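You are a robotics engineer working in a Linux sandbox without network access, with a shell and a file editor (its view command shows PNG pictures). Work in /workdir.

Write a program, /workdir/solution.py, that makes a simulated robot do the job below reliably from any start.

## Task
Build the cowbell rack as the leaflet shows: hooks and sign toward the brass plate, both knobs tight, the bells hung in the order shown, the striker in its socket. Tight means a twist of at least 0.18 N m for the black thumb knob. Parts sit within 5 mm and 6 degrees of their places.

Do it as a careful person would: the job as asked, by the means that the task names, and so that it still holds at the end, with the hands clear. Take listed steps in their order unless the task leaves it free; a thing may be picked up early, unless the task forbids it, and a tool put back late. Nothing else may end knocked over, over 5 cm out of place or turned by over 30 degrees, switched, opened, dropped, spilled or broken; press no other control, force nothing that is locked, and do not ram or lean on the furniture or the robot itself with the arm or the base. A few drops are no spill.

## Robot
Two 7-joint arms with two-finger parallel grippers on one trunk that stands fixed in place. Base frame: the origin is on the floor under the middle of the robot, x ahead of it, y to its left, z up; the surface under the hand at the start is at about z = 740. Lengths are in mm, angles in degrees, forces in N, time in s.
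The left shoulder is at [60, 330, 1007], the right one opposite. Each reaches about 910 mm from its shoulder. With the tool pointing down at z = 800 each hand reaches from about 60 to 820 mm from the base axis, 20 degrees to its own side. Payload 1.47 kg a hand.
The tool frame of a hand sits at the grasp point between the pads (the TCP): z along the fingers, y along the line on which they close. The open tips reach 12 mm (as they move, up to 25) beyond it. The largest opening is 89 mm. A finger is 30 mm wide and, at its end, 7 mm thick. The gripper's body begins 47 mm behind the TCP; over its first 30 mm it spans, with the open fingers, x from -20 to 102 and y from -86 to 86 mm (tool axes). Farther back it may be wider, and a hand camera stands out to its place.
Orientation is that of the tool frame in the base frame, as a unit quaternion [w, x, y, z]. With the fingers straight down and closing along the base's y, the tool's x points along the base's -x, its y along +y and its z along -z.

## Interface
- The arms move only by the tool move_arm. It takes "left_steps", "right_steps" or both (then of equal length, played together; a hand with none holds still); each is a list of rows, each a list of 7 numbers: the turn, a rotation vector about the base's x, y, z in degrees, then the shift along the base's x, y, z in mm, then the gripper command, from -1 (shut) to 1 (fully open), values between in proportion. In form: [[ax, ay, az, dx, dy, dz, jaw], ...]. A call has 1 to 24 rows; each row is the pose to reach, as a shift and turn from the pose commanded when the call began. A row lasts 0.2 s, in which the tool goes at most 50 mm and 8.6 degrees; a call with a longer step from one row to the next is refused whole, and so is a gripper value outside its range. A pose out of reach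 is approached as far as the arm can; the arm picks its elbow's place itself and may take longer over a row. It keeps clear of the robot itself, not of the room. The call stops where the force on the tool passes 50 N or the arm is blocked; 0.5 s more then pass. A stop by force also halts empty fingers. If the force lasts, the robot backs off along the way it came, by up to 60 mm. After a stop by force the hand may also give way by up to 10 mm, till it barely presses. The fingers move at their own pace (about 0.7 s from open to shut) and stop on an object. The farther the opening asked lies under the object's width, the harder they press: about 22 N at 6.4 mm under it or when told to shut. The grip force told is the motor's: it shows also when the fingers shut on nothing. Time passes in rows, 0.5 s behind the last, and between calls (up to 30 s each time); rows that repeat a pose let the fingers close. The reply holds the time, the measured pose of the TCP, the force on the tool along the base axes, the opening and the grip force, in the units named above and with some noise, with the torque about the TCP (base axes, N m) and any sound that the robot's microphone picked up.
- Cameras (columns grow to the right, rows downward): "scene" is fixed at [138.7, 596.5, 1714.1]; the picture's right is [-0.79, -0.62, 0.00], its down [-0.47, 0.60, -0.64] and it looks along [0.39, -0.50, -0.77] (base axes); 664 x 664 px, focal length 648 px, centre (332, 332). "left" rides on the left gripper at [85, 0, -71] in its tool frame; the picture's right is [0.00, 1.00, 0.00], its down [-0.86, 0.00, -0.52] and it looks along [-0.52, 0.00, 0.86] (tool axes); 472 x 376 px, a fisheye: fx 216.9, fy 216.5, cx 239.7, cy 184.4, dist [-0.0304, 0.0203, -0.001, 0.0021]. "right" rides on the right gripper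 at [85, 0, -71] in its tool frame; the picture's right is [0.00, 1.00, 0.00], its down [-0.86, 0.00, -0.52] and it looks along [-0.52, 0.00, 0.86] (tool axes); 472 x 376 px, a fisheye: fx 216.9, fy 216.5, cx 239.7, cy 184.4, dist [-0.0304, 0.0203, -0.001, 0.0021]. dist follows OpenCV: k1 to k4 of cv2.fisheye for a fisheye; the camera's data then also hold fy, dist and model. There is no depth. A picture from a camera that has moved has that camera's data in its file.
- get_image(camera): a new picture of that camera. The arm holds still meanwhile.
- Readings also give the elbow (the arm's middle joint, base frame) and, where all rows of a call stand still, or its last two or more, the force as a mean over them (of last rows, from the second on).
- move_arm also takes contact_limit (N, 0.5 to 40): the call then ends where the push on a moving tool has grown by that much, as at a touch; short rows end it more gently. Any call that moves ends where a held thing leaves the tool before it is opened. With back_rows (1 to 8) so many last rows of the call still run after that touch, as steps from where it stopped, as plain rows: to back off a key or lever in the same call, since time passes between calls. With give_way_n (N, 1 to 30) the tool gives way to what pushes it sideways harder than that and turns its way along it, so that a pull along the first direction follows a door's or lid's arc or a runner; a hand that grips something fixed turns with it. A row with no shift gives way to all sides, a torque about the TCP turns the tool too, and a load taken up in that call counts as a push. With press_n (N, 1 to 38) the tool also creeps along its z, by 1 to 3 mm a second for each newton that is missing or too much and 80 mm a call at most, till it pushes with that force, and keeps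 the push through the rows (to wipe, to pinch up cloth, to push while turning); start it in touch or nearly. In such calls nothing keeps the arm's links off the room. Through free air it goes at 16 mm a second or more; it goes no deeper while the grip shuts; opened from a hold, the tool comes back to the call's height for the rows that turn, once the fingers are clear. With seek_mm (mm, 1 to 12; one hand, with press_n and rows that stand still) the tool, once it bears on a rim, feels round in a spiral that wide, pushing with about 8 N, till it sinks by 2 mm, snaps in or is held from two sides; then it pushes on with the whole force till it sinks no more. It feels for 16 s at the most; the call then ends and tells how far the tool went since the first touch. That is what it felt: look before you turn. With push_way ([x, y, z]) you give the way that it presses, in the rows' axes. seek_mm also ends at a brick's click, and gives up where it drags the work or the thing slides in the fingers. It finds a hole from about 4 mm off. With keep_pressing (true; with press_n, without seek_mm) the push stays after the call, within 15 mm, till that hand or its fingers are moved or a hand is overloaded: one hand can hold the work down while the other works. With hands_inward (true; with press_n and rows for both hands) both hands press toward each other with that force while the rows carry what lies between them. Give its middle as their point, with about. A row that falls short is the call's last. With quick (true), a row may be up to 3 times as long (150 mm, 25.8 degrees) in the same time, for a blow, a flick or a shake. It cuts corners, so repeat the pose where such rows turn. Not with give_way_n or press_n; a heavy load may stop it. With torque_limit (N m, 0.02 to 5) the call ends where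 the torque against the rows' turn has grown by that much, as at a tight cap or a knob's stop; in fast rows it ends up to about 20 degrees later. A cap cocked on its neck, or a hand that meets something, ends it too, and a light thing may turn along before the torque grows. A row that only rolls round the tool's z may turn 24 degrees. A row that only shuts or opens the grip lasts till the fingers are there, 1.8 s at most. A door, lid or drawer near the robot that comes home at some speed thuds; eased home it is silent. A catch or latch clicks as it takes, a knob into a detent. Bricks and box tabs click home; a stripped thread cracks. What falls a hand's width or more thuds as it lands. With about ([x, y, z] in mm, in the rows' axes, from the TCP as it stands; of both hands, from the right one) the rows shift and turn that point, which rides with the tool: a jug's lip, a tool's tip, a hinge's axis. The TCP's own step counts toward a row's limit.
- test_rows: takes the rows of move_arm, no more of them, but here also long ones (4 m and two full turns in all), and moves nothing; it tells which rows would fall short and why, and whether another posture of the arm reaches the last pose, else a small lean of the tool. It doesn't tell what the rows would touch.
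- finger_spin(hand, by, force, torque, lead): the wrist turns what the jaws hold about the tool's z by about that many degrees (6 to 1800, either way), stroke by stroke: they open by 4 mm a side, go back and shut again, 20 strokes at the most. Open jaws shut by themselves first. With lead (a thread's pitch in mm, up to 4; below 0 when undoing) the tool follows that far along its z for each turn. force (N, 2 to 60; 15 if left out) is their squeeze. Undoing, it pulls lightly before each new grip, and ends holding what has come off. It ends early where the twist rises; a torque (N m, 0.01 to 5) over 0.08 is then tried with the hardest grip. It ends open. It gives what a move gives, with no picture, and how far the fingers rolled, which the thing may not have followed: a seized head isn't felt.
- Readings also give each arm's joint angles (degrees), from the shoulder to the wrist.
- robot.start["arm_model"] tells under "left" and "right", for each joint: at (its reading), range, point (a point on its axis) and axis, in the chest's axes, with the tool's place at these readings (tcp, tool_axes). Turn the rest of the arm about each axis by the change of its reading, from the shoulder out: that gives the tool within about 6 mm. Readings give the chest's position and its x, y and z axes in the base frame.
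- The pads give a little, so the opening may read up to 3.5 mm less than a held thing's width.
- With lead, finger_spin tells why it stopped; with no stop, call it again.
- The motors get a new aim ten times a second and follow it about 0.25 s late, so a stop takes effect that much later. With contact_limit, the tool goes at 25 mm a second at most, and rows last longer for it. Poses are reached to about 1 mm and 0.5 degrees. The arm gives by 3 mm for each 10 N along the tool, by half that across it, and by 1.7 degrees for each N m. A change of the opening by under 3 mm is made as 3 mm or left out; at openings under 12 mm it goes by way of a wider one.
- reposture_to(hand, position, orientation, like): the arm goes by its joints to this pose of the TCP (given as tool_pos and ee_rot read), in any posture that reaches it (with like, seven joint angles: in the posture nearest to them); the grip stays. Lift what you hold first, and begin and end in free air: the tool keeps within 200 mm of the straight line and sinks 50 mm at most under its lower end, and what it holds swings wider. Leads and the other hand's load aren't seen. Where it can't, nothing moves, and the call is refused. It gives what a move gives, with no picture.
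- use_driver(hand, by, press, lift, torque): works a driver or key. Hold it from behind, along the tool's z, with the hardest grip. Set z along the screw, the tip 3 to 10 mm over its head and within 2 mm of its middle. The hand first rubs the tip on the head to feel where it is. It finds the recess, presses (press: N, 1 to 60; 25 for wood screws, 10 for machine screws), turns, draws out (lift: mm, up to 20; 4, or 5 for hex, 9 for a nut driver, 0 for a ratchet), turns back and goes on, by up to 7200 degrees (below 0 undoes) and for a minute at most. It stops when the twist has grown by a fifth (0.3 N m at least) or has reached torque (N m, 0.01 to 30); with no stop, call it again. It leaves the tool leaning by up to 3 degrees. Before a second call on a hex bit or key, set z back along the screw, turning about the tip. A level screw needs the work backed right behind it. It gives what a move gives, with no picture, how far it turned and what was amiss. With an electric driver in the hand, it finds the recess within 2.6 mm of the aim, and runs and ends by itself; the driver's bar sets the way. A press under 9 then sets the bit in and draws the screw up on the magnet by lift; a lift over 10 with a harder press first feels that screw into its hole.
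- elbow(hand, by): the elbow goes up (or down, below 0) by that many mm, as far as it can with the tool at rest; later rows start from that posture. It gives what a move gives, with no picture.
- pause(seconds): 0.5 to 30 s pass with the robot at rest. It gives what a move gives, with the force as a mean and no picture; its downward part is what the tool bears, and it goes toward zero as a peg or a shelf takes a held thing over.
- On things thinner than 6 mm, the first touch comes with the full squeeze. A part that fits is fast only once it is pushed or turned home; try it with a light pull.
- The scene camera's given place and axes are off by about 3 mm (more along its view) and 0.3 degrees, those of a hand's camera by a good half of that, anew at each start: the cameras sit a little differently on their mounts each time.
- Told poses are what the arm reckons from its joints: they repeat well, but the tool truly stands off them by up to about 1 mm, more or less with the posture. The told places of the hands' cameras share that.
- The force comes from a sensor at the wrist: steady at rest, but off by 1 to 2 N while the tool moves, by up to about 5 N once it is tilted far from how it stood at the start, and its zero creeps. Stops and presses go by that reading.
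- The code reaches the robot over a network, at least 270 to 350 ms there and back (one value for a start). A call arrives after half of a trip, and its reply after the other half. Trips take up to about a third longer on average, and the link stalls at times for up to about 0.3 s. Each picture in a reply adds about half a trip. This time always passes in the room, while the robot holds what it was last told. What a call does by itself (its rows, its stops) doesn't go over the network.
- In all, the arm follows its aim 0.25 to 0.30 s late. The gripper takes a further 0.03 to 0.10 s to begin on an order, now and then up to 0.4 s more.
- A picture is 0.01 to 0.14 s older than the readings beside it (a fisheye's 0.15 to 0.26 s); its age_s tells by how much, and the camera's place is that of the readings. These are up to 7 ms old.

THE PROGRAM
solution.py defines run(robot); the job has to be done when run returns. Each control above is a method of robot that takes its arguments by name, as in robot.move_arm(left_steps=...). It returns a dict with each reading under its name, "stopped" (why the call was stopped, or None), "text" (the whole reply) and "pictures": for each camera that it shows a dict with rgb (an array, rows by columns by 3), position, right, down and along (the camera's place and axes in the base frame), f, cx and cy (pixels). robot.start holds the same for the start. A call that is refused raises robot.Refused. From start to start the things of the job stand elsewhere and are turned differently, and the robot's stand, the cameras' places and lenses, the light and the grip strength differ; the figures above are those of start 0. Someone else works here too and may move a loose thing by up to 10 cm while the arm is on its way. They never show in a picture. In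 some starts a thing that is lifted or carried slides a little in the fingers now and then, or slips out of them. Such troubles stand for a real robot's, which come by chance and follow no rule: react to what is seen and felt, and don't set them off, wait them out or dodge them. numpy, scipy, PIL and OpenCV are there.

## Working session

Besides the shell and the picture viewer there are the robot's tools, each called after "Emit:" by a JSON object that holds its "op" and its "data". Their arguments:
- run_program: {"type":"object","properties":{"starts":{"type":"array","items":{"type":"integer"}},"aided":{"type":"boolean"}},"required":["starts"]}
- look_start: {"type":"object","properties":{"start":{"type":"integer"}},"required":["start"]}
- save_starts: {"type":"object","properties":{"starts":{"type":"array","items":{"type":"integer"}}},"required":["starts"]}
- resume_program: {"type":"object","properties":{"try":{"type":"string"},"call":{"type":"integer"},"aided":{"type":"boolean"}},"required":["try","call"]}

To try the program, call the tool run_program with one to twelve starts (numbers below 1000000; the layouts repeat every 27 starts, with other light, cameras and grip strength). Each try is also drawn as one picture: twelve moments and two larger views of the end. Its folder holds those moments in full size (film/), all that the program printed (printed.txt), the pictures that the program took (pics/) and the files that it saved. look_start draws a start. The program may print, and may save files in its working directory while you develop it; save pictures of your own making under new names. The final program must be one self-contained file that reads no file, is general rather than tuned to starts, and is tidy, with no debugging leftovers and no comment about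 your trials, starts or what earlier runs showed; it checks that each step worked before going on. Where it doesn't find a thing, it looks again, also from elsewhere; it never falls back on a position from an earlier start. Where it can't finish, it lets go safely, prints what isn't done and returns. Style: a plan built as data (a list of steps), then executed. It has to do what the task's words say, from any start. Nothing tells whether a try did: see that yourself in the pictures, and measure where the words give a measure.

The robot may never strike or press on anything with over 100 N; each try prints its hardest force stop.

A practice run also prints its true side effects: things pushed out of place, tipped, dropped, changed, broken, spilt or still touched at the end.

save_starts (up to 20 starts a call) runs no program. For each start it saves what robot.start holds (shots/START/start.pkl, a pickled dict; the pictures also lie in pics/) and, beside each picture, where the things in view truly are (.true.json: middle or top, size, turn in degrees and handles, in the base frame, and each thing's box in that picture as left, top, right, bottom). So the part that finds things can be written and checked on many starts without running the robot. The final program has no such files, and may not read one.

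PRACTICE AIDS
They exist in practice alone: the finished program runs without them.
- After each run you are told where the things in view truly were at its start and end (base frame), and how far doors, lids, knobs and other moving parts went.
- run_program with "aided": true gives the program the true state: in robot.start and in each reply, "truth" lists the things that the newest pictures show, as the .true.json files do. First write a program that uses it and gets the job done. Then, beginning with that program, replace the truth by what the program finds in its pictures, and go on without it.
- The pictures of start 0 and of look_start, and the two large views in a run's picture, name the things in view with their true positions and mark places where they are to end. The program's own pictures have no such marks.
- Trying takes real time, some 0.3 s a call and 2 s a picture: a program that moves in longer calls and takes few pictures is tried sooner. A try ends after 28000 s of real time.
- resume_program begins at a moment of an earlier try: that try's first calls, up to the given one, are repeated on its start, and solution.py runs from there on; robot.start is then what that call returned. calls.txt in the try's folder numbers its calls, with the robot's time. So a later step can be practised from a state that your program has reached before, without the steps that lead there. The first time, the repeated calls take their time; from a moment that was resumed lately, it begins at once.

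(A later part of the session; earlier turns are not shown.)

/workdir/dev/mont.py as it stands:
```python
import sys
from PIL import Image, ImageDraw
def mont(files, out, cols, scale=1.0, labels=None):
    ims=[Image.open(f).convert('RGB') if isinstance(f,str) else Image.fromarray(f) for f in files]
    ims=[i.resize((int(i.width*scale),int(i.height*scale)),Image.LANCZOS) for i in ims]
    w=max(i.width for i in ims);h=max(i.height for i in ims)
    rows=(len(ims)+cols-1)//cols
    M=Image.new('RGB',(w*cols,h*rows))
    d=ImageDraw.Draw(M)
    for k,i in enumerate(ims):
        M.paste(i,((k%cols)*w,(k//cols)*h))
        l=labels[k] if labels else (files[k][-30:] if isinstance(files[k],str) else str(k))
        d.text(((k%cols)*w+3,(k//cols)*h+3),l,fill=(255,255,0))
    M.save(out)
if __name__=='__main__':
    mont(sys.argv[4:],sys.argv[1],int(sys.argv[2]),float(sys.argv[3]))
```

View /workdir/v/a.png

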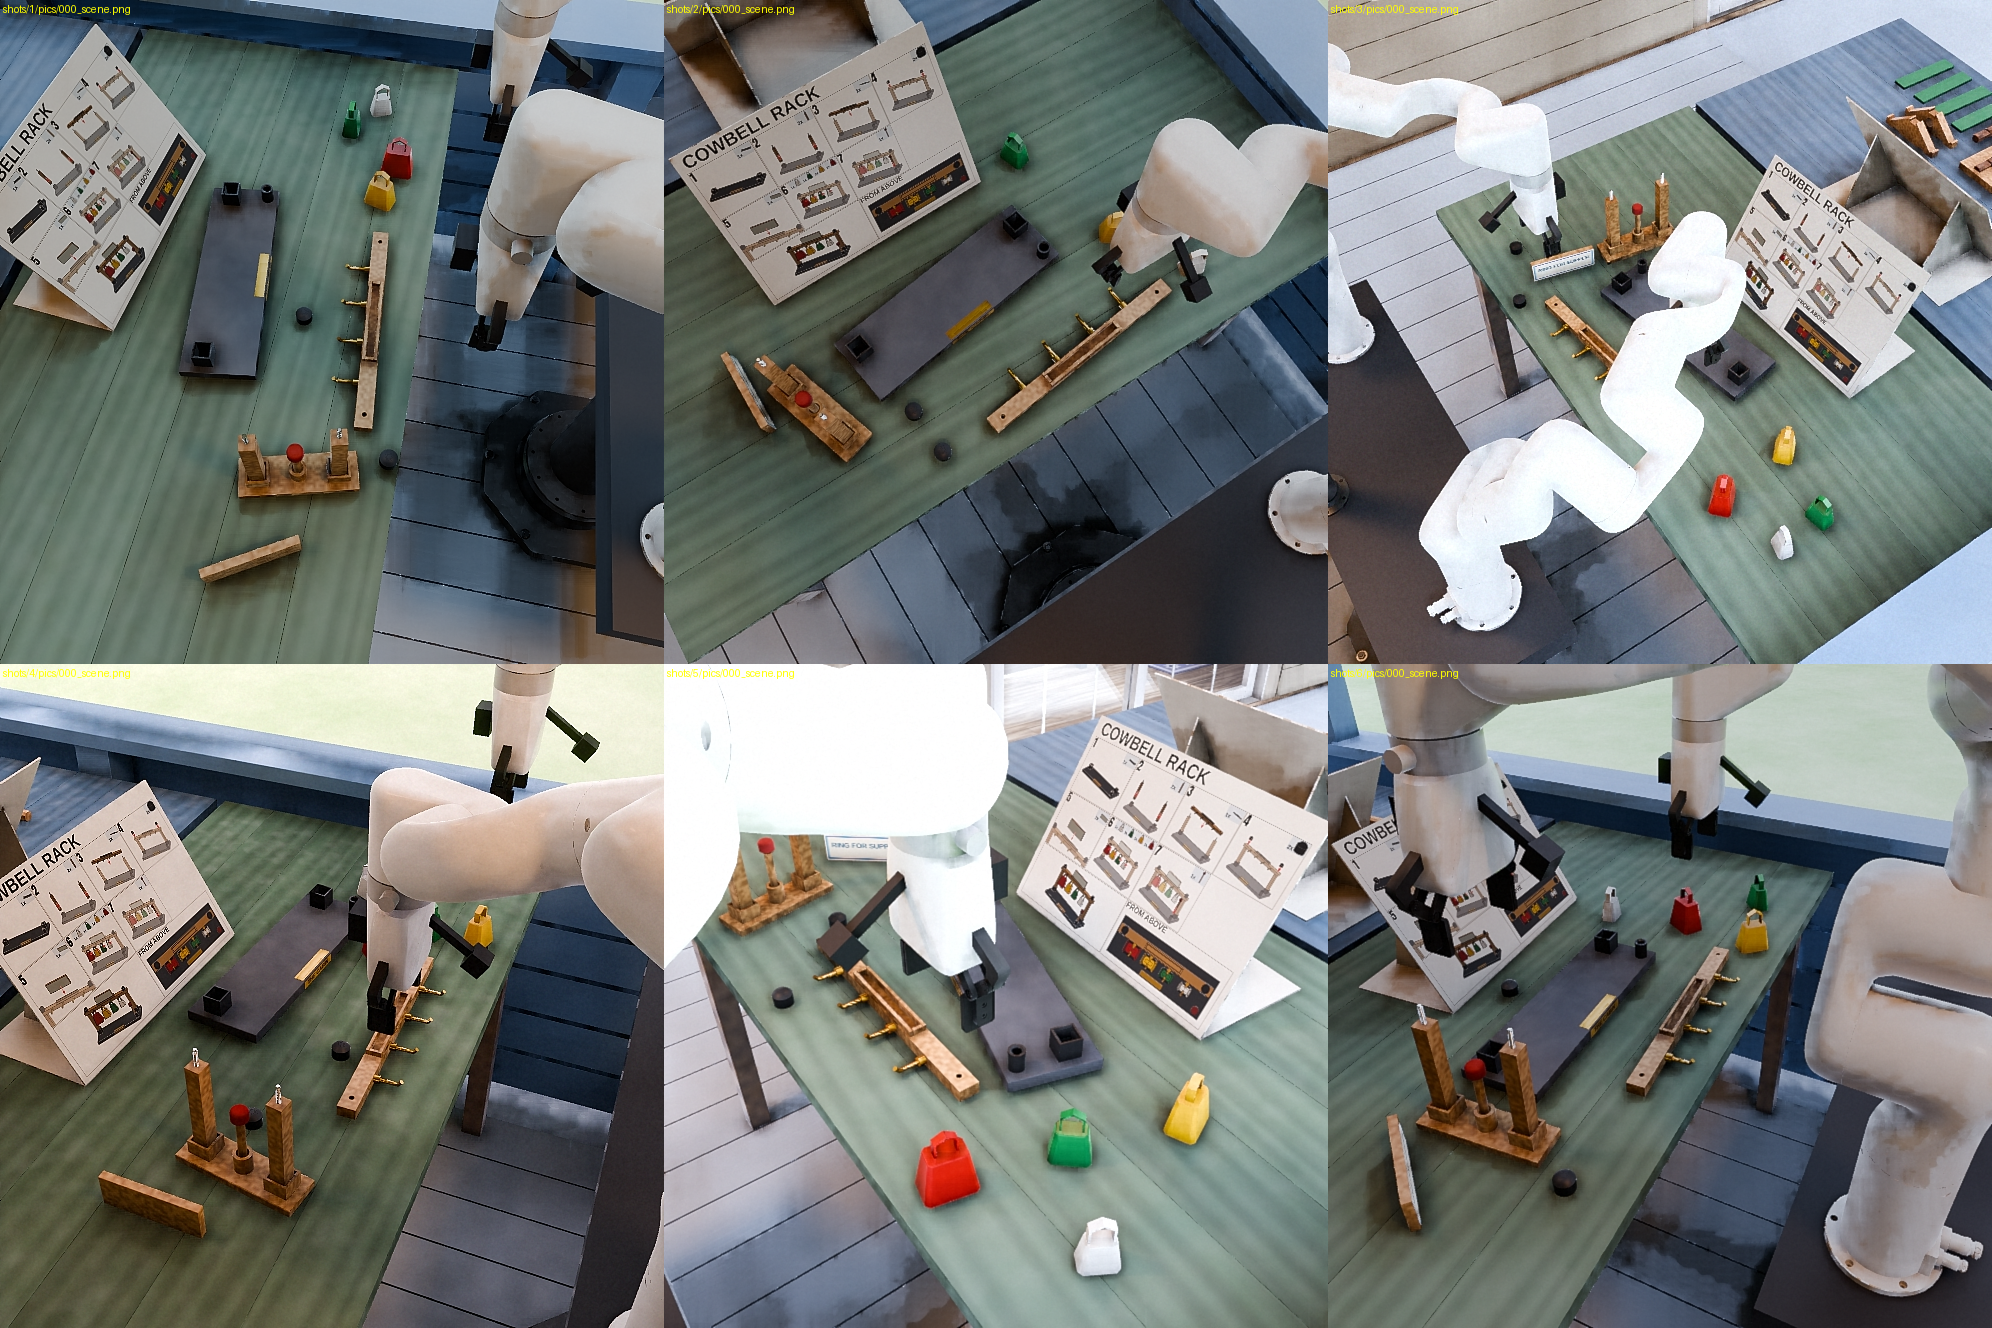

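View /workdir/v/b.png

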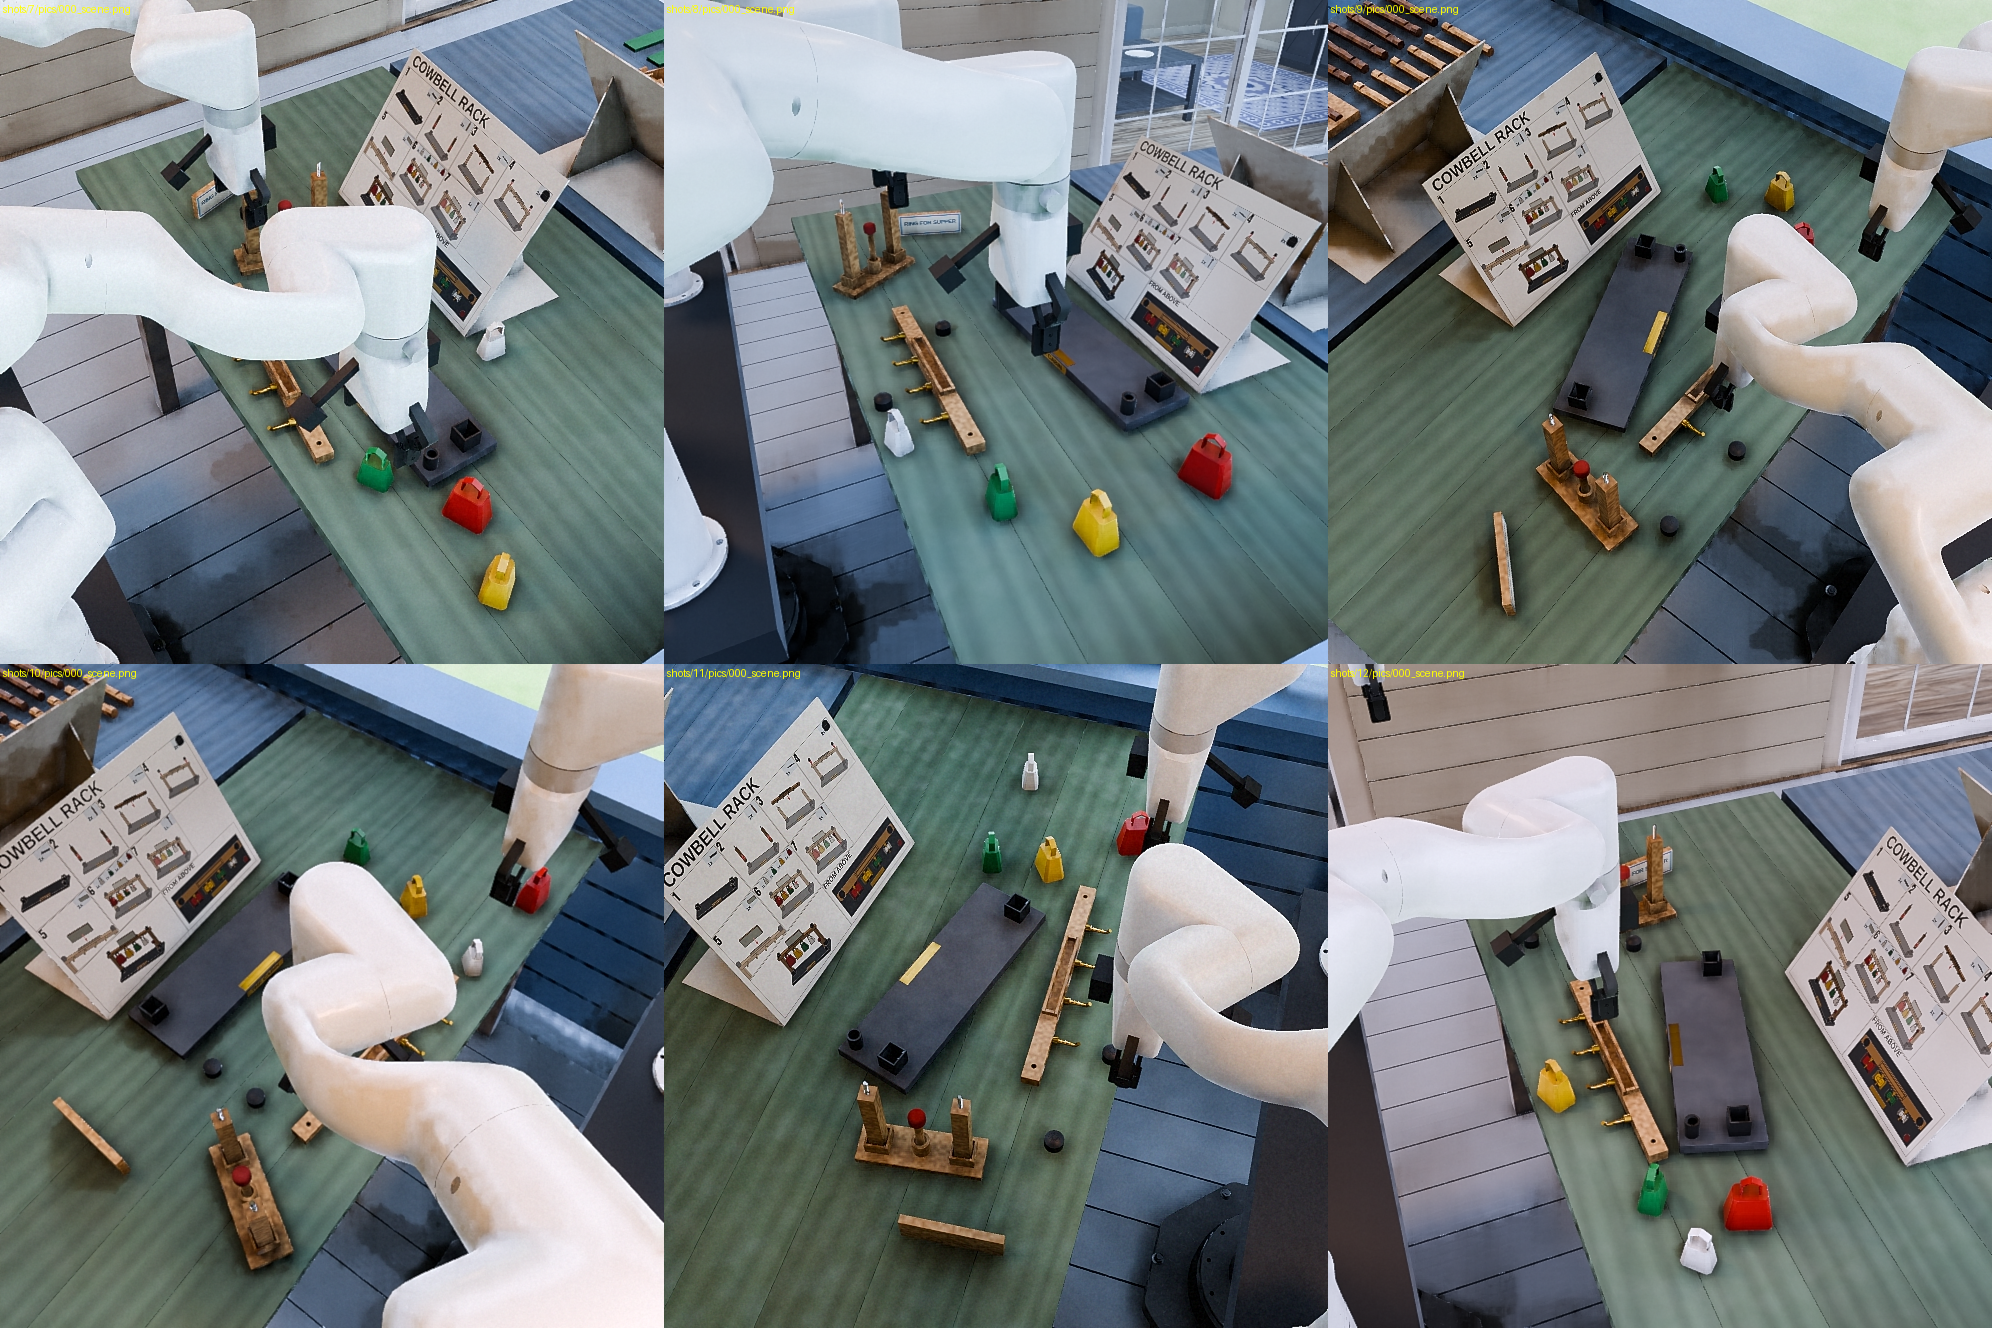

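```bash
cd /workdir; python3 - <<'E'
import json,pickle
for s in [3,6,7]:
    for c in ['scene','left','right']:
        for t in json.load(open(f'shots/{s}/pics/000_{c}.true.json'))['things']:
            if 'leaflet' in t['name'] or 'holder' in t['name']: print(s,c,t)
names=set()
for s in range(40):
    for c in ['scene','left','right']:
        for t in json.load(open(f'shots/{s}/pics/000_{c}.true.json'))['things']:
            names.add((t['name'],tuple(t['size']),tuple(t['foot_top_z']),t['tilt'],tuple(k for k in t)))
for n in sorted(names): print(n)
from PIL import Image
im=Image.open('shots/5/pics/000_scene.png').crop((340,40,664,390)).resize((324*4,350*4),Image.LANCZOS); im.save('v/a.png')
E
python3 dev/mont.py v/b.png 5 0.6 shots/{13,14,15,16,17,18,19,20,21,22,23,24,25,26,27}/pics/000_scene.png
```

```text
3 scene {'name': 'wooden parts holder', 'centre': [722.0, 230.0, 760.0], 'size': [180.0, 60.0, 40.0], 'yaw': -6.0, 'tilt': 0, 'foot_top_z': [740.0, 780.0], 'box': [269, 221, 347, 265]}
3 scene {'name': 'bell rack leaflet', 'centre': [924.0, -141.0, 873.0], 'size': [420.0, 193.0, 265.0], 'yaw': -85.0, 'tilt': 0, 'foot_top_z': [740.0, 1005.0], 'box': [397, 155, 604, 398]}
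3 left {'name': 'wooden parts holder', 'centre': [722.0, 230.0, 760.0], 'size': [180.0, 60.0, 40.0], 'yaw': -6.0, 'tilt': 0, 'foot_top_z': [740.0, 780.0], 'box': [264, 211, 309, 273]}
3 left {'name': 'bell rack leaflet', 'centre': [924.0, -141.0, 873.0], 'size': [420.0, 193.0, 265.0], 'yaw': -85.0, 'tilt': 0, 'foot_top_z': [740.0, 1005.0], 'box': [75, 249, 224, 327]}
3 right {'name': 'wooden parts holder', 'centre': [722.0, 230.0, 760.0], 'size': [180.0, 60.0, 40.0], 'yaw': -6.0, 'tilt': 0, 'foot_top_z': [740.0, 780.0], 'box': [399, 167, 447, 236]}
3 right {'name': 'bell rack leaflet', 'centre': [924.0, -141.0, 873.0], 'size': [420.0, 193.0, 265.0], 'yaw': -85.0, 'tilt': 0, 'foot_top_z': [740.0, 1005.0], 'box': [170, 234, 372, 324]}
6 scene {'name': 'wooden parts holder', 'centre': [549.0, 388.0, 760.0], 'size': [180.0, 60.0, 40.0], 'yaw': 4.0, 'tilt': 0, 'foot_top_z': [740.0, 780.0], 'box': [88, 429, 233, 504]}
6 scene {'name': 'bell rack leaflet', 'centre': [862.0, 10.0, 873.0], 'size': [420.0, 193.0, 265.0], 'yaw': -86.0, 'tilt': 0, 'foot_top_z': [740.0, 1005.0], 'box': [3, 98, 249, 351]}
6 left {'name': 'wooden parts holder', 'centre': [549.0, 388.0, 760.0], 'size': [180.0, 60.0, 40.0], 'yaw': 4.0, 'tilt': 0, 'foot_top_z': [740.0, 780.0], 'box': [216, 87, 257, 179]}
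6 left {'name': 'bell rack leaflet', 'centre': [862.0, 10.0, 873.0], 'size': [420.0, 193.0, 265.0], 'yaw': -86.0, 'tilt': 0, 'foot_top_z': [740.0, 1005.0], 'box': [25, 206, 194, 348]}
6 right {'name': 'wooden parts holder', 'centre': [549.0, 388.0, 760.0], 'size': [180.0, 60.0, 40.0], 'yaw': 4.0, 'tilt': 0, 'foot_top_z': [740.0, 780.0], 'box': [411, 137, 452, 215]}
6 right {'name': 'bell rack leaflet', 'centre': [862.0, 10.0, 873.0], 'size': [420.0, 193.0, 265.0], 'yaw': -86.0, 'tilt': 0, 'foot_top_z': [740.0, 1005.0], 'box': [170, 251, 349, 320]}
7 scene {'name': 'wooden parts holder', 'centre': [663.0, 203.0, 760.0], 'size': [180.0, 60.0, 40.0], 'yaw': -15.0, 'tilt': 0, 'foot_top_z': [740.0, 780.0], 'box': [234, 243, 265, 276]}
7 scene {'name': 'bell rack leaflet', 'centre': [914.0, 84.0, 873.0], 'size': [420.0, 193.0, 265.0], 'yaw': -93.0, 'tilt': 0, 'foot_top_z': [740.0, 1005.0], 'box': [338, 48, 569, 338]}
7 left {'name': 'wooden parts holder', 'centre': [663.0, 203.0, 760.0], 'size': [180.0, 60.0, 40.0], 'yaw': -15.0, 'tilt': 0, 'foot_top_z': [740.0, 780.0], 'box': [266, 143, 332, 234]}
7 left {'name': 'bell rack leaflet', 'centre': [914.0, 84.0, 873.0], 'size': [420.0, 193.0, 265.0], 'yaw': -93.0, 'tilt': 0, 'foot_top_z': [740.0, 1005.0], 'box': [130, 243, 338, 316]}
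7 right {'name': 'wooden parts holder', 'centre': [663.0, 203.0, 760.0], 'size': [180.0, 60.0, 40.0], 'yaw': -15.0, 'tilt': 0, 'foot_top_z': [740.0, 780.0], 'box': [410, 172, 452, 230]}
7 right {'name': 'bell rack leaflet', 'centre': [914.0, 84.0, 873.0], 'size': [420.0, 193.0, 265.0], 'yaw': -93.0, 'tilt': 0, 'foot_top_z': [740.0, 1005.0], 'box': [299, 227, 458, 362]}
('bell rack leaflet', (420.0, 193.0, 265.0), (740.0, 1005.0), 0, ('name', 'centre', 'size', 'yaw', 'tilt', 'foot_top_z', 'box'))
('bell striker', (24.0, 24.0, 106.0), (752.0, 858.0), 0, ('name', 'centre', 'size', 'yaw', 'tilt', 'foot_top_z'))
('bell striker', (24.0, 24.0, 106.0), (752.0, 858.0), 0, ('name', 'centre', 'size', 'yaw', 'tilt', 'foot_top_z', 'box'))
('black thumb knob', (28.0, 28.0, 22.0), (740.0, 762.0), 0, ('name', 'centre', 'size', 'yaw', 'tilt', 'foot_top_z'))
('black thumb knob', (28.0, 28.0, 22.0), (740.0, 762.0), 0, ('name', 'centre', 'size', 'yaw', 'tilt', 'foot_top_z', 'box'))
('green cowbell', (49.0, 34.0, 71.0), (740.0, 811.0), 0, ('name', 'centre', 'size', 'yaw', 'tilt', 'foot_top_z'))
('green cowbell', (49.0, 34.0, 71.0), (740.0, 811.0), 0, ('name', 'centre', 'size', 'yaw', 'tilt', 'foot_top_z', 'box'))
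('hook beam', (380.0, 71.0, 27.0), (740.0, 767.0), 0, ('name', 'centre', 'size', 'yaw', 'tilt', 'foot_top_z', 'box'))
('oak post', (22.0, 22.0, 177.0), (752.0, 929.0), 0, ('name', 'centre', 'size', 'yaw', 'tilt', 'foot_top_z'))
('oak post', (22.0, 22.0, 177.0), (752.0, 929.0), 0, ('name', 'centre', 'size', 'yaw', 'tilt', 'foot_top_z', 'box'))
('red cowbell', (63.0, 43.0, 83.0), (740.0, 823.0), 0, ('name', 'centre', 'size', 'yaw', 'tilt', 'foot_top_z'))
('red cowbell', (63.0, 43.0, 83.0), (740.0, 823.0), 0, ('name', 'centre', 'size', 'yaw', 'tilt', 'foot_top_z', 'box'))
('slate rack base', (390.0, 125.0, 50.0), (740.0, 790.0), 0, ('name', 'centre', 'size', 'yaw', 'tilt', 'foot_top_z', 'box'))
('supper sign', (140.0, 12.0, 50.0), (740.0, 790.0), 0, ('name', 'centre', 'size', 'yaw', 'tilt', 'foot_top_z'))
('supper sign', (140.0, 12.0, 50.0), (740.0, 790.0), 0, ('name', 'centre', 'size', 'yaw', 'tilt', 'foot_top_z', 'box'))
('white cowbell', (44.0, 30.0, 66.0), (740.0, 806.0), 0, ('name', 'centre', 'size', 'yaw', 'tilt', 'foot_top_z'))
('white cowbell', (44.0, 30.0, 66.0), (740.0, 806.0), 0, ('name', 'centre', 'size', 'yaw', 'tilt', 'foot_top_z', 'box'))
('wooden parts holder', (180.0, 60.0, 40.0), (740.0, 780.0), 0, ('name', 'centre', 'size', 'yaw', 'tilt', 'foot_top_z', 'box'))
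('yellow cowbell', (56.0, 38.0, 77.0), (740.0, 817.0), 0, ('name', 'centre', 'size', 'yaw', 'tilt', 'foot_top_z'))
('yellow cowbell', (56.0, 38.0, 77.0), (740.0, 817.0), 0, ('name', 'centre', 'size', 'yaw', 'tilt', 'foot_top_z', 'box'))
```

View /workdir/v/a.png

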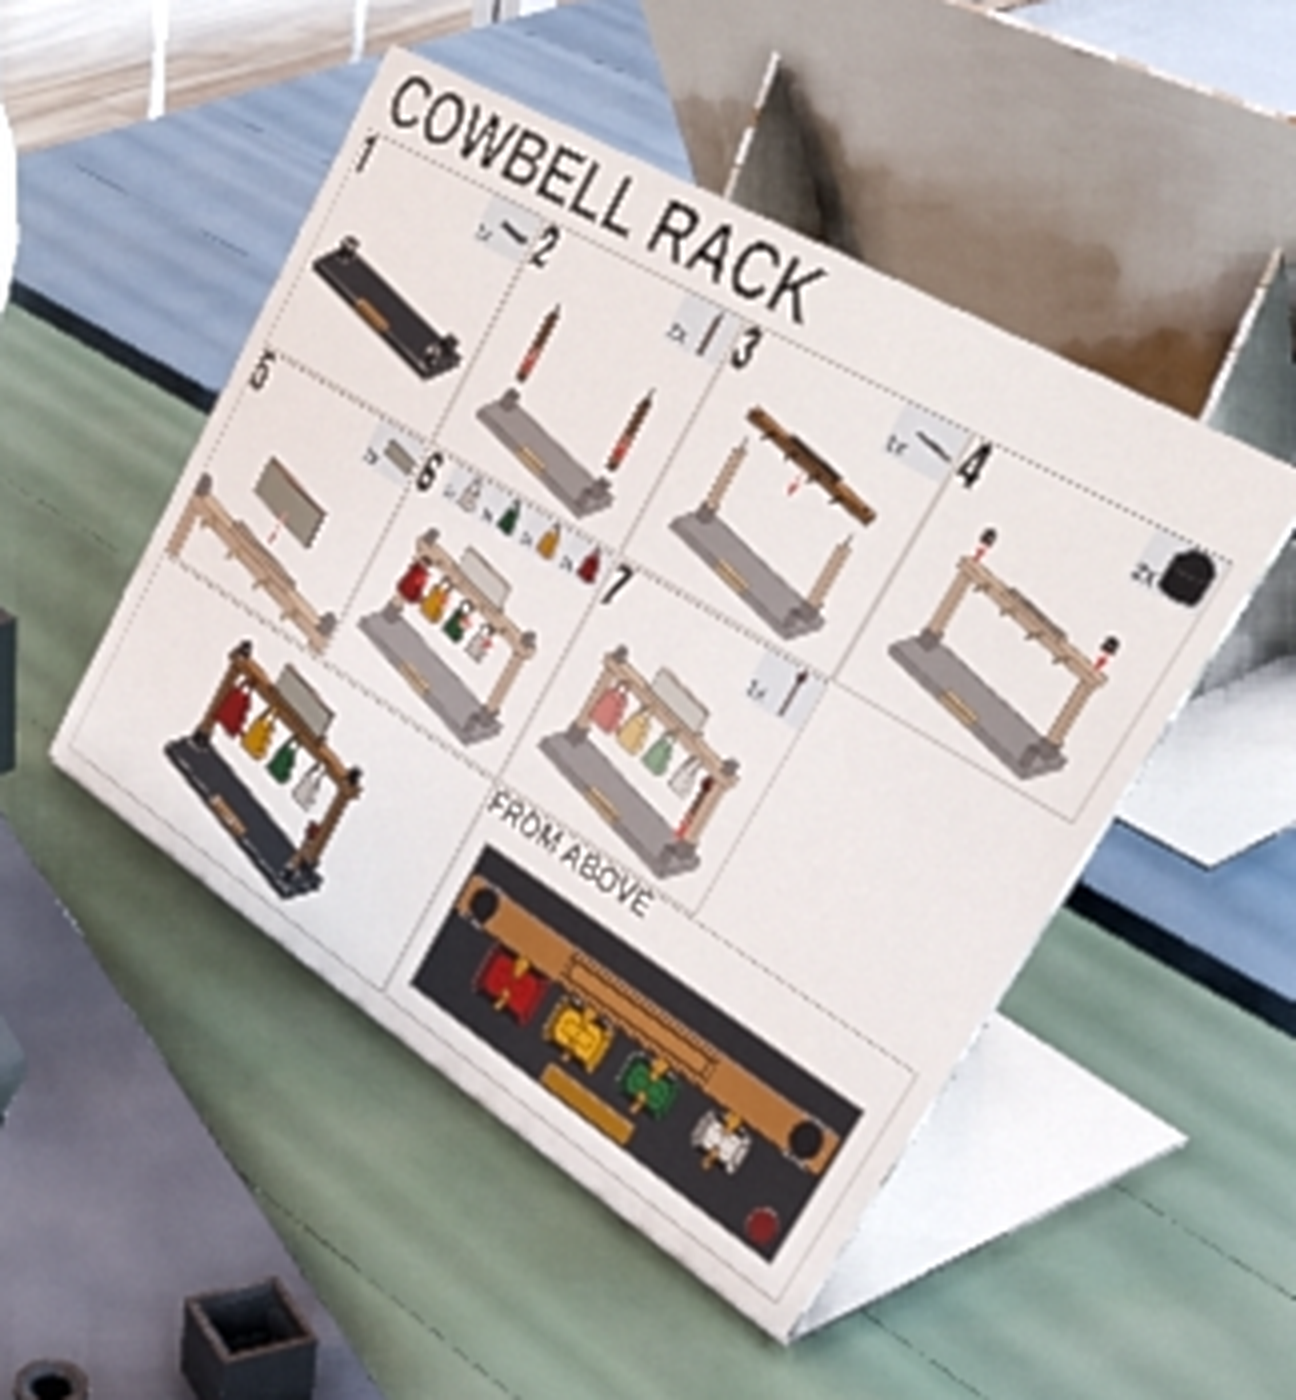

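View /workdir/v/b.png

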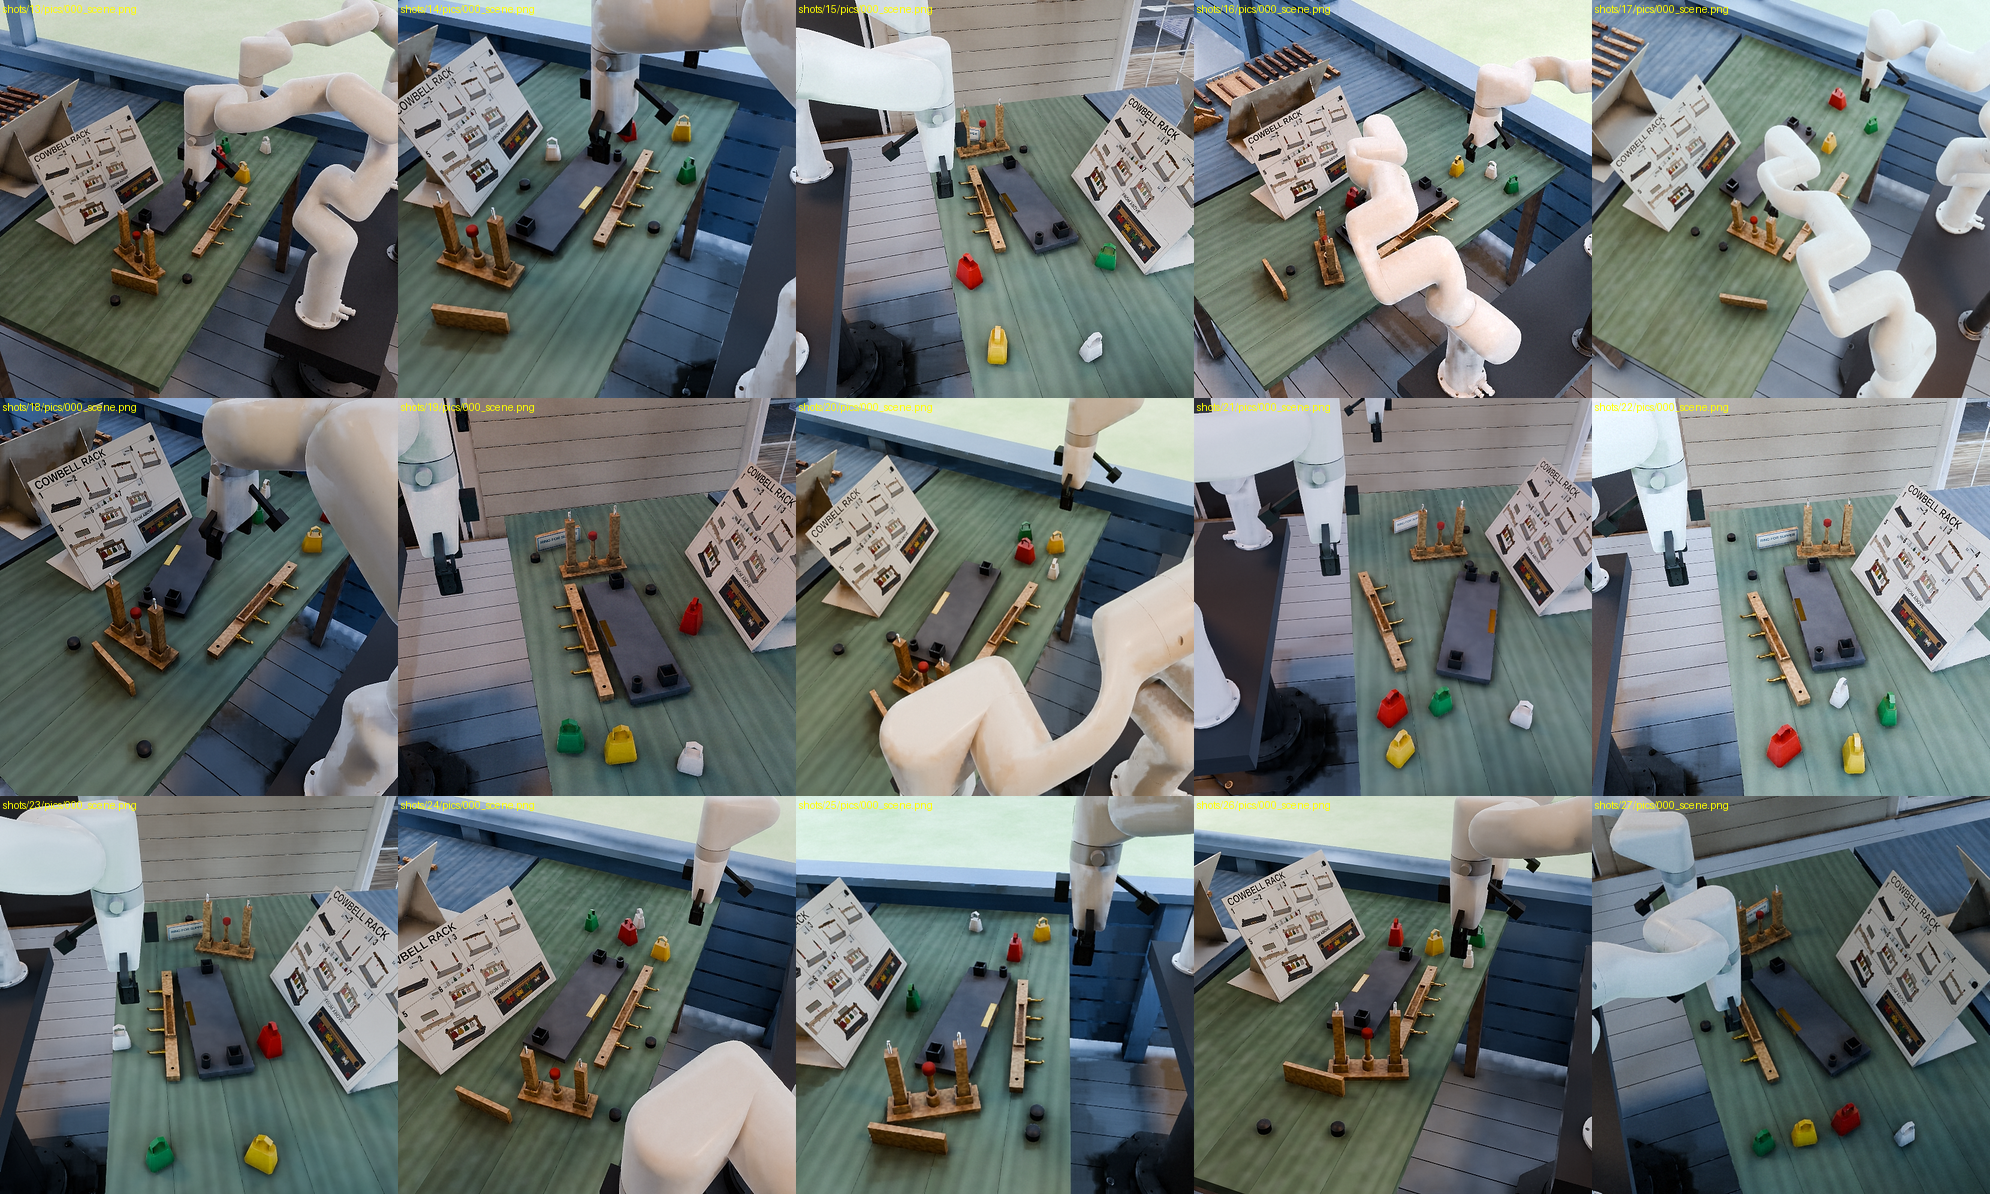

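```bash
cd /workdir
cat > solution.py <<'E'
import numpy as np, pickle, os, sys, time
from scipy.spatial.transform import Rotation as Rot
def quat2R(q): return Rot.from_quat([q[1],q[2],q[3],q[0]]).as_matrix()
def down(yaw,tilt=0):
    c,s=np.cos(np.radians(yaw)),np.sin(np.radians(yaw))
    R=np.array([[c,s,0],[s,-c,0],[0,0,-1.]])
    return R@Rot.from_euler('y',tilt,degrees=True).as_matrix()
def run(robot):
    print(os.getcwd(), os.listdir('.'), os.path.exists('/workdir/dev'), sys.version, [a for a in dir(robot) if not a.startswith('_')])
    print(robot.start.get('truth'))
    st={'r':robot.start}
    log=[]
    def goto(h,p,R,jaw=1):
        for it in range(4):
            r=st['r']
            p0=np.array(r[h+'_tool_pos']);R0=quat2R(r[h+'_ee_rot'])
            d=np.array(p)-p0; w=Rot.from_matrix(R@R0.T).as_rotvec(degrees=True)
            if np.linalg.norm(d)<2 and np.linalg.norm(w)<1 and it>0: break
            n=int(max(1,np.ceil(np.linalg.norm(d)/45),np.ceil(np.linalg.norm(w)/8)))
            rows=[[*(w*(k+1)/n),*(d*(k+1)/n),jaw] for k in range(min(n,24))]
            if it==0: print('TEST',robot.test_rows(**{h+'_steps':rows})['text'])
            st['r']=robot.move_arm(**{h+'_steps':rows})
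            print(h,np.round(p),'->',st['r'][h+'_tool_pos'],st['r'][h+'_joint angles'],st['r']['stopped'],list(st['r'].get('pictures',{})))
    def pic(c):
        r=robot.get_image(camera=c); log.append((c,r)); return r
    def look(h,target,yaw,dist,tilt=0,jaw=1):
        R=down(yaw,tilt)
        cam=np.array(target)-dist*(R@np.array([-.52,0,.86]))
        p=cam-R@np.array([85,0,-71.])
        goto(h,p,R,jaw); return pic(h)
    r=look('right',[547,-309,780],170,230)
    print(r['text']); print(st['r']['text']); print({k:v for k,v in r.items() if k not in('pictures','text')})
    look('right',[455,-298,780],120,170)
    look('right',[547,-309,780],90,170)
    goto('right',[600,-310,900],down(45))
    look('right',[648,-310,790],10,170)
    pic('scene')
    goto('right',[600,-200,930],down(90))
    look('right',[700,-140,770],100,170)
    goto('right',[560,-100,930],down(180))
    look('right',[700,-140,770],180,170)
    look('right',[676,18,770],180,230)
    look('right',[503,40,760],180,230)
    look('right',[490,-50,760],180,150)
    look('right',[490,-50,760],180,150,tilt=-30)
    pic('scene')
    goto('right',[450,-250,1000],down(180))
    goto('left',[500,500,1050],down(120))
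    look('left',[653,325,850],100,260)
    pic('scene')
    look('left',[761,484,755],100,160)
    goto('left',[650,450,1020],down(0))
    look('left',[595,310,920],-60,170)
    look('left',[653,325,850],-76,260)
    pic('scene')
    pickle.dump(log,open('log.pkl','wb'))
E
```

```text
(no output)
```

Emit:
{"op": "run_program", "data": {"starts": [0], "aided": true}}

```text
start 0: the program ran to its end; ended at 64 s after 61 calls; force stops 0; side effects: none; picture: runs/003_start0/film.png
truly, at the start (base frame, mm): slate rack base middle [676.0, 18.0, 765.0], turned -76.0 degrees; oak post middle [595.0, 310.0, 840.0], turned -76.0 degrees; oak post middle [712.0, 339.0, 840.0], turned -76.0 degrees; hook beam middle [503.0, 40.0, 753.0], turned -89.0 degrees; supper sign middle [653.0, 428.0, 765.0], turned 24.0 degrees; red cowbell middle [648.0, -310.0, 782.0], turned 14.0 degrees; yellow cowbell middle [547.0, -309.0, 778.0], turned 171.0 degrees; green cowbell middle [455.0, -298.0, 776.0], turned -166.0 degrees; white cowbell middle [757.0, -388.0, 773.0], turned -171.0 degrees; bell striker middle [653.0, 325.0, 805.0], turned -76.0 degrees; black thumb knob middle [417.0, 69.0, 751.0], turned -105.0 degrees; black thumb knob middle [761.0, 484.0, 751.0], turned -4.0 degrees
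truly, at the end (base frame, mm): slate rack base middle [676.0, 18.0, 765.0], turned -76.0 degrees; oak post middle [595.0, 310.0, 840.0], turned -76.0 degrees; oak post middle [712.0, 339.0, 840.0], turned -76.0 degrees; hook beam middle [503.0, 40.0, 753.0], turned -89.0 degrees; supper sign middle [653.0, 428.0, 765.0], turned 24.0 degrees; red cowbell middle [648.0, -310.0, 782.0], turned 14.0 degrees; yellow cowbell middle [547.0, -309.0, 778.0], turned 171.0 degrees; green cowbell middle [455.0, -298.0, 776.0], turned -166.0 degrees; white cowbell middle [757.0, -388.0, 773.0], turned -171.0 degrees; bell striker middle [653.0, 325.0, 805.0], turned -76.0 degrees; black thumb knob middle [417.0, 69.0, 751.0], turned -105.0 degrees; black thumb knob middle [761.0, 484.0, 751.0], turned -4.0 degrees; wooden parts holder middle [653.0, 325.0, 760.0], turned 14.0 degrees; bell rack leaflet middle [947.0, -13.0, 873.0], turned -87.0 degrees
ry row is in reach
right [ 600 -310  900] -> [599.8, -309.6, 900.4] [57.2, 33.9, -65.7, 104.9, 34.4, 64.1, -65.8] None []
TEST every row is in reach
right [ 651. -309.  865.] -> [652.0, -310.2, 865.0] [47.8, 47.8, -62.5, 92.0, 44.9, 68.4, -34.4] None []
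TEST every row is in reach
right [ 600 -200  930] -> [599.2, -198.5, 929.9] [61.7, 29.1, -57.8, 99.5, 26.5, 66.0, -94.0] None []
TEST every row is in reach
right [ 699. -137.  845.] -> [700.2, -137.0, 845.4] [41.3, 55.2, -42.9, 66.2, 36.2, 71.5, -99.9] None []
TEST every row is in reach
right [ 560 -100  930] -> [558.9, -99.9, 930.0] [57.9, 21.0, -38.1, 100.9, 14.2, 63.2, -164.8] None []
TEST every row is in reach
right [ 697. -140.  845.] -> [697.2, -139.2, 846.2] [35.0, 49.8, -29.7, 69.1, 24.2, 67.1, -175.0] None []
TEST every row is in reach
right [641.  18. 897.] -> [642.0, 15.4, 896.4] [46.1, 49.7, -28.3, 59.8, 22.0, 74.8, -159.1] None []
right [641.  18. 897.] -> [640.7, 18.9, 896.2] [45.9, 50.5, -28.0, 58.2, 21.9, 75.9, -158.5] None []
TEST every row is in reach
right [468.  40. 887.] -> [468.1, 39.8, 886.9] [70.6, 22.9, -32.1, 104.6, 14.3, 56.5, -147.4] None []
TEST every row is in reach
right [497. -50. 818.] -> [496.6, -49.5, 817.5] [63.5, 24.6, -32.7, 115.5, 18.6, 45.1, -160.3] None []
TEST every row is in reach
right [467. -50. 814.] -> [467.2, -50.4, 813.6] [99.6, 23.3, -60.3, 142.9, -9.5, 3.0, -125.4] None []
TEST every row is in reach
right [ 450 -250 1000] -> [449.9, -249.5, 1000.0] [160.3, 17.3, -151.6, 127.0, 8.4, 68.3, -175.5] None []
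TEST every row is in reach
left [ 500  500 1050] -> [500.3, 500.2, 1050.5] [-38.8, -1.5, 17.4, 104.8, 0.4, 76.6, 98.5] None []
TEST every row is in reach
left [ 644.  374. 1003.] -> [644.3, 373.7, 1001.8] [-23.2, 23.9, 24.5, 81.9, -9.9, 76.5, 101.7] None []
TEST every row is in reach
left [761. 482. 822.] -> [762.0, 482.6, 824.2] [-17.9, 68.3, 17.6, 35.0, -16.6, 78.0, 92.3] None []
left [761. 482. 822.] -> [760.3, 481.8, 819.4] [-17.8, 67.9, 17.4, 36.5, -16.9, 77.2, 92.7] None []
left [761. 482. 822.] -> [761.2, 482.6, 821.4] [-18.1, 67.8, 17.6, 36.4, -16.6, 77.2, 92.5] None []
TEST every row is in reach
left [ 650  450 1020] -> [649.4, 449.6, 1020.9] [-40.8, 31.8, 43.2, 72.9, -21.0, 83.3, 0.2] None []
TEST every row is in reach
left [597. 307. 995.] -> [597.2, 308.3, 994.6] [-48.9, 21.2, 60.7, 97.1, -19.7, 72.9, -44.1] None []
TEST every row is in reach
left [ 665.  276. 1003.] -> [666.0, 275.7, 1002.5] [-30.3, 38.3, 55.2, 72.5, -30.4, 84.3, -54.1] None []
```

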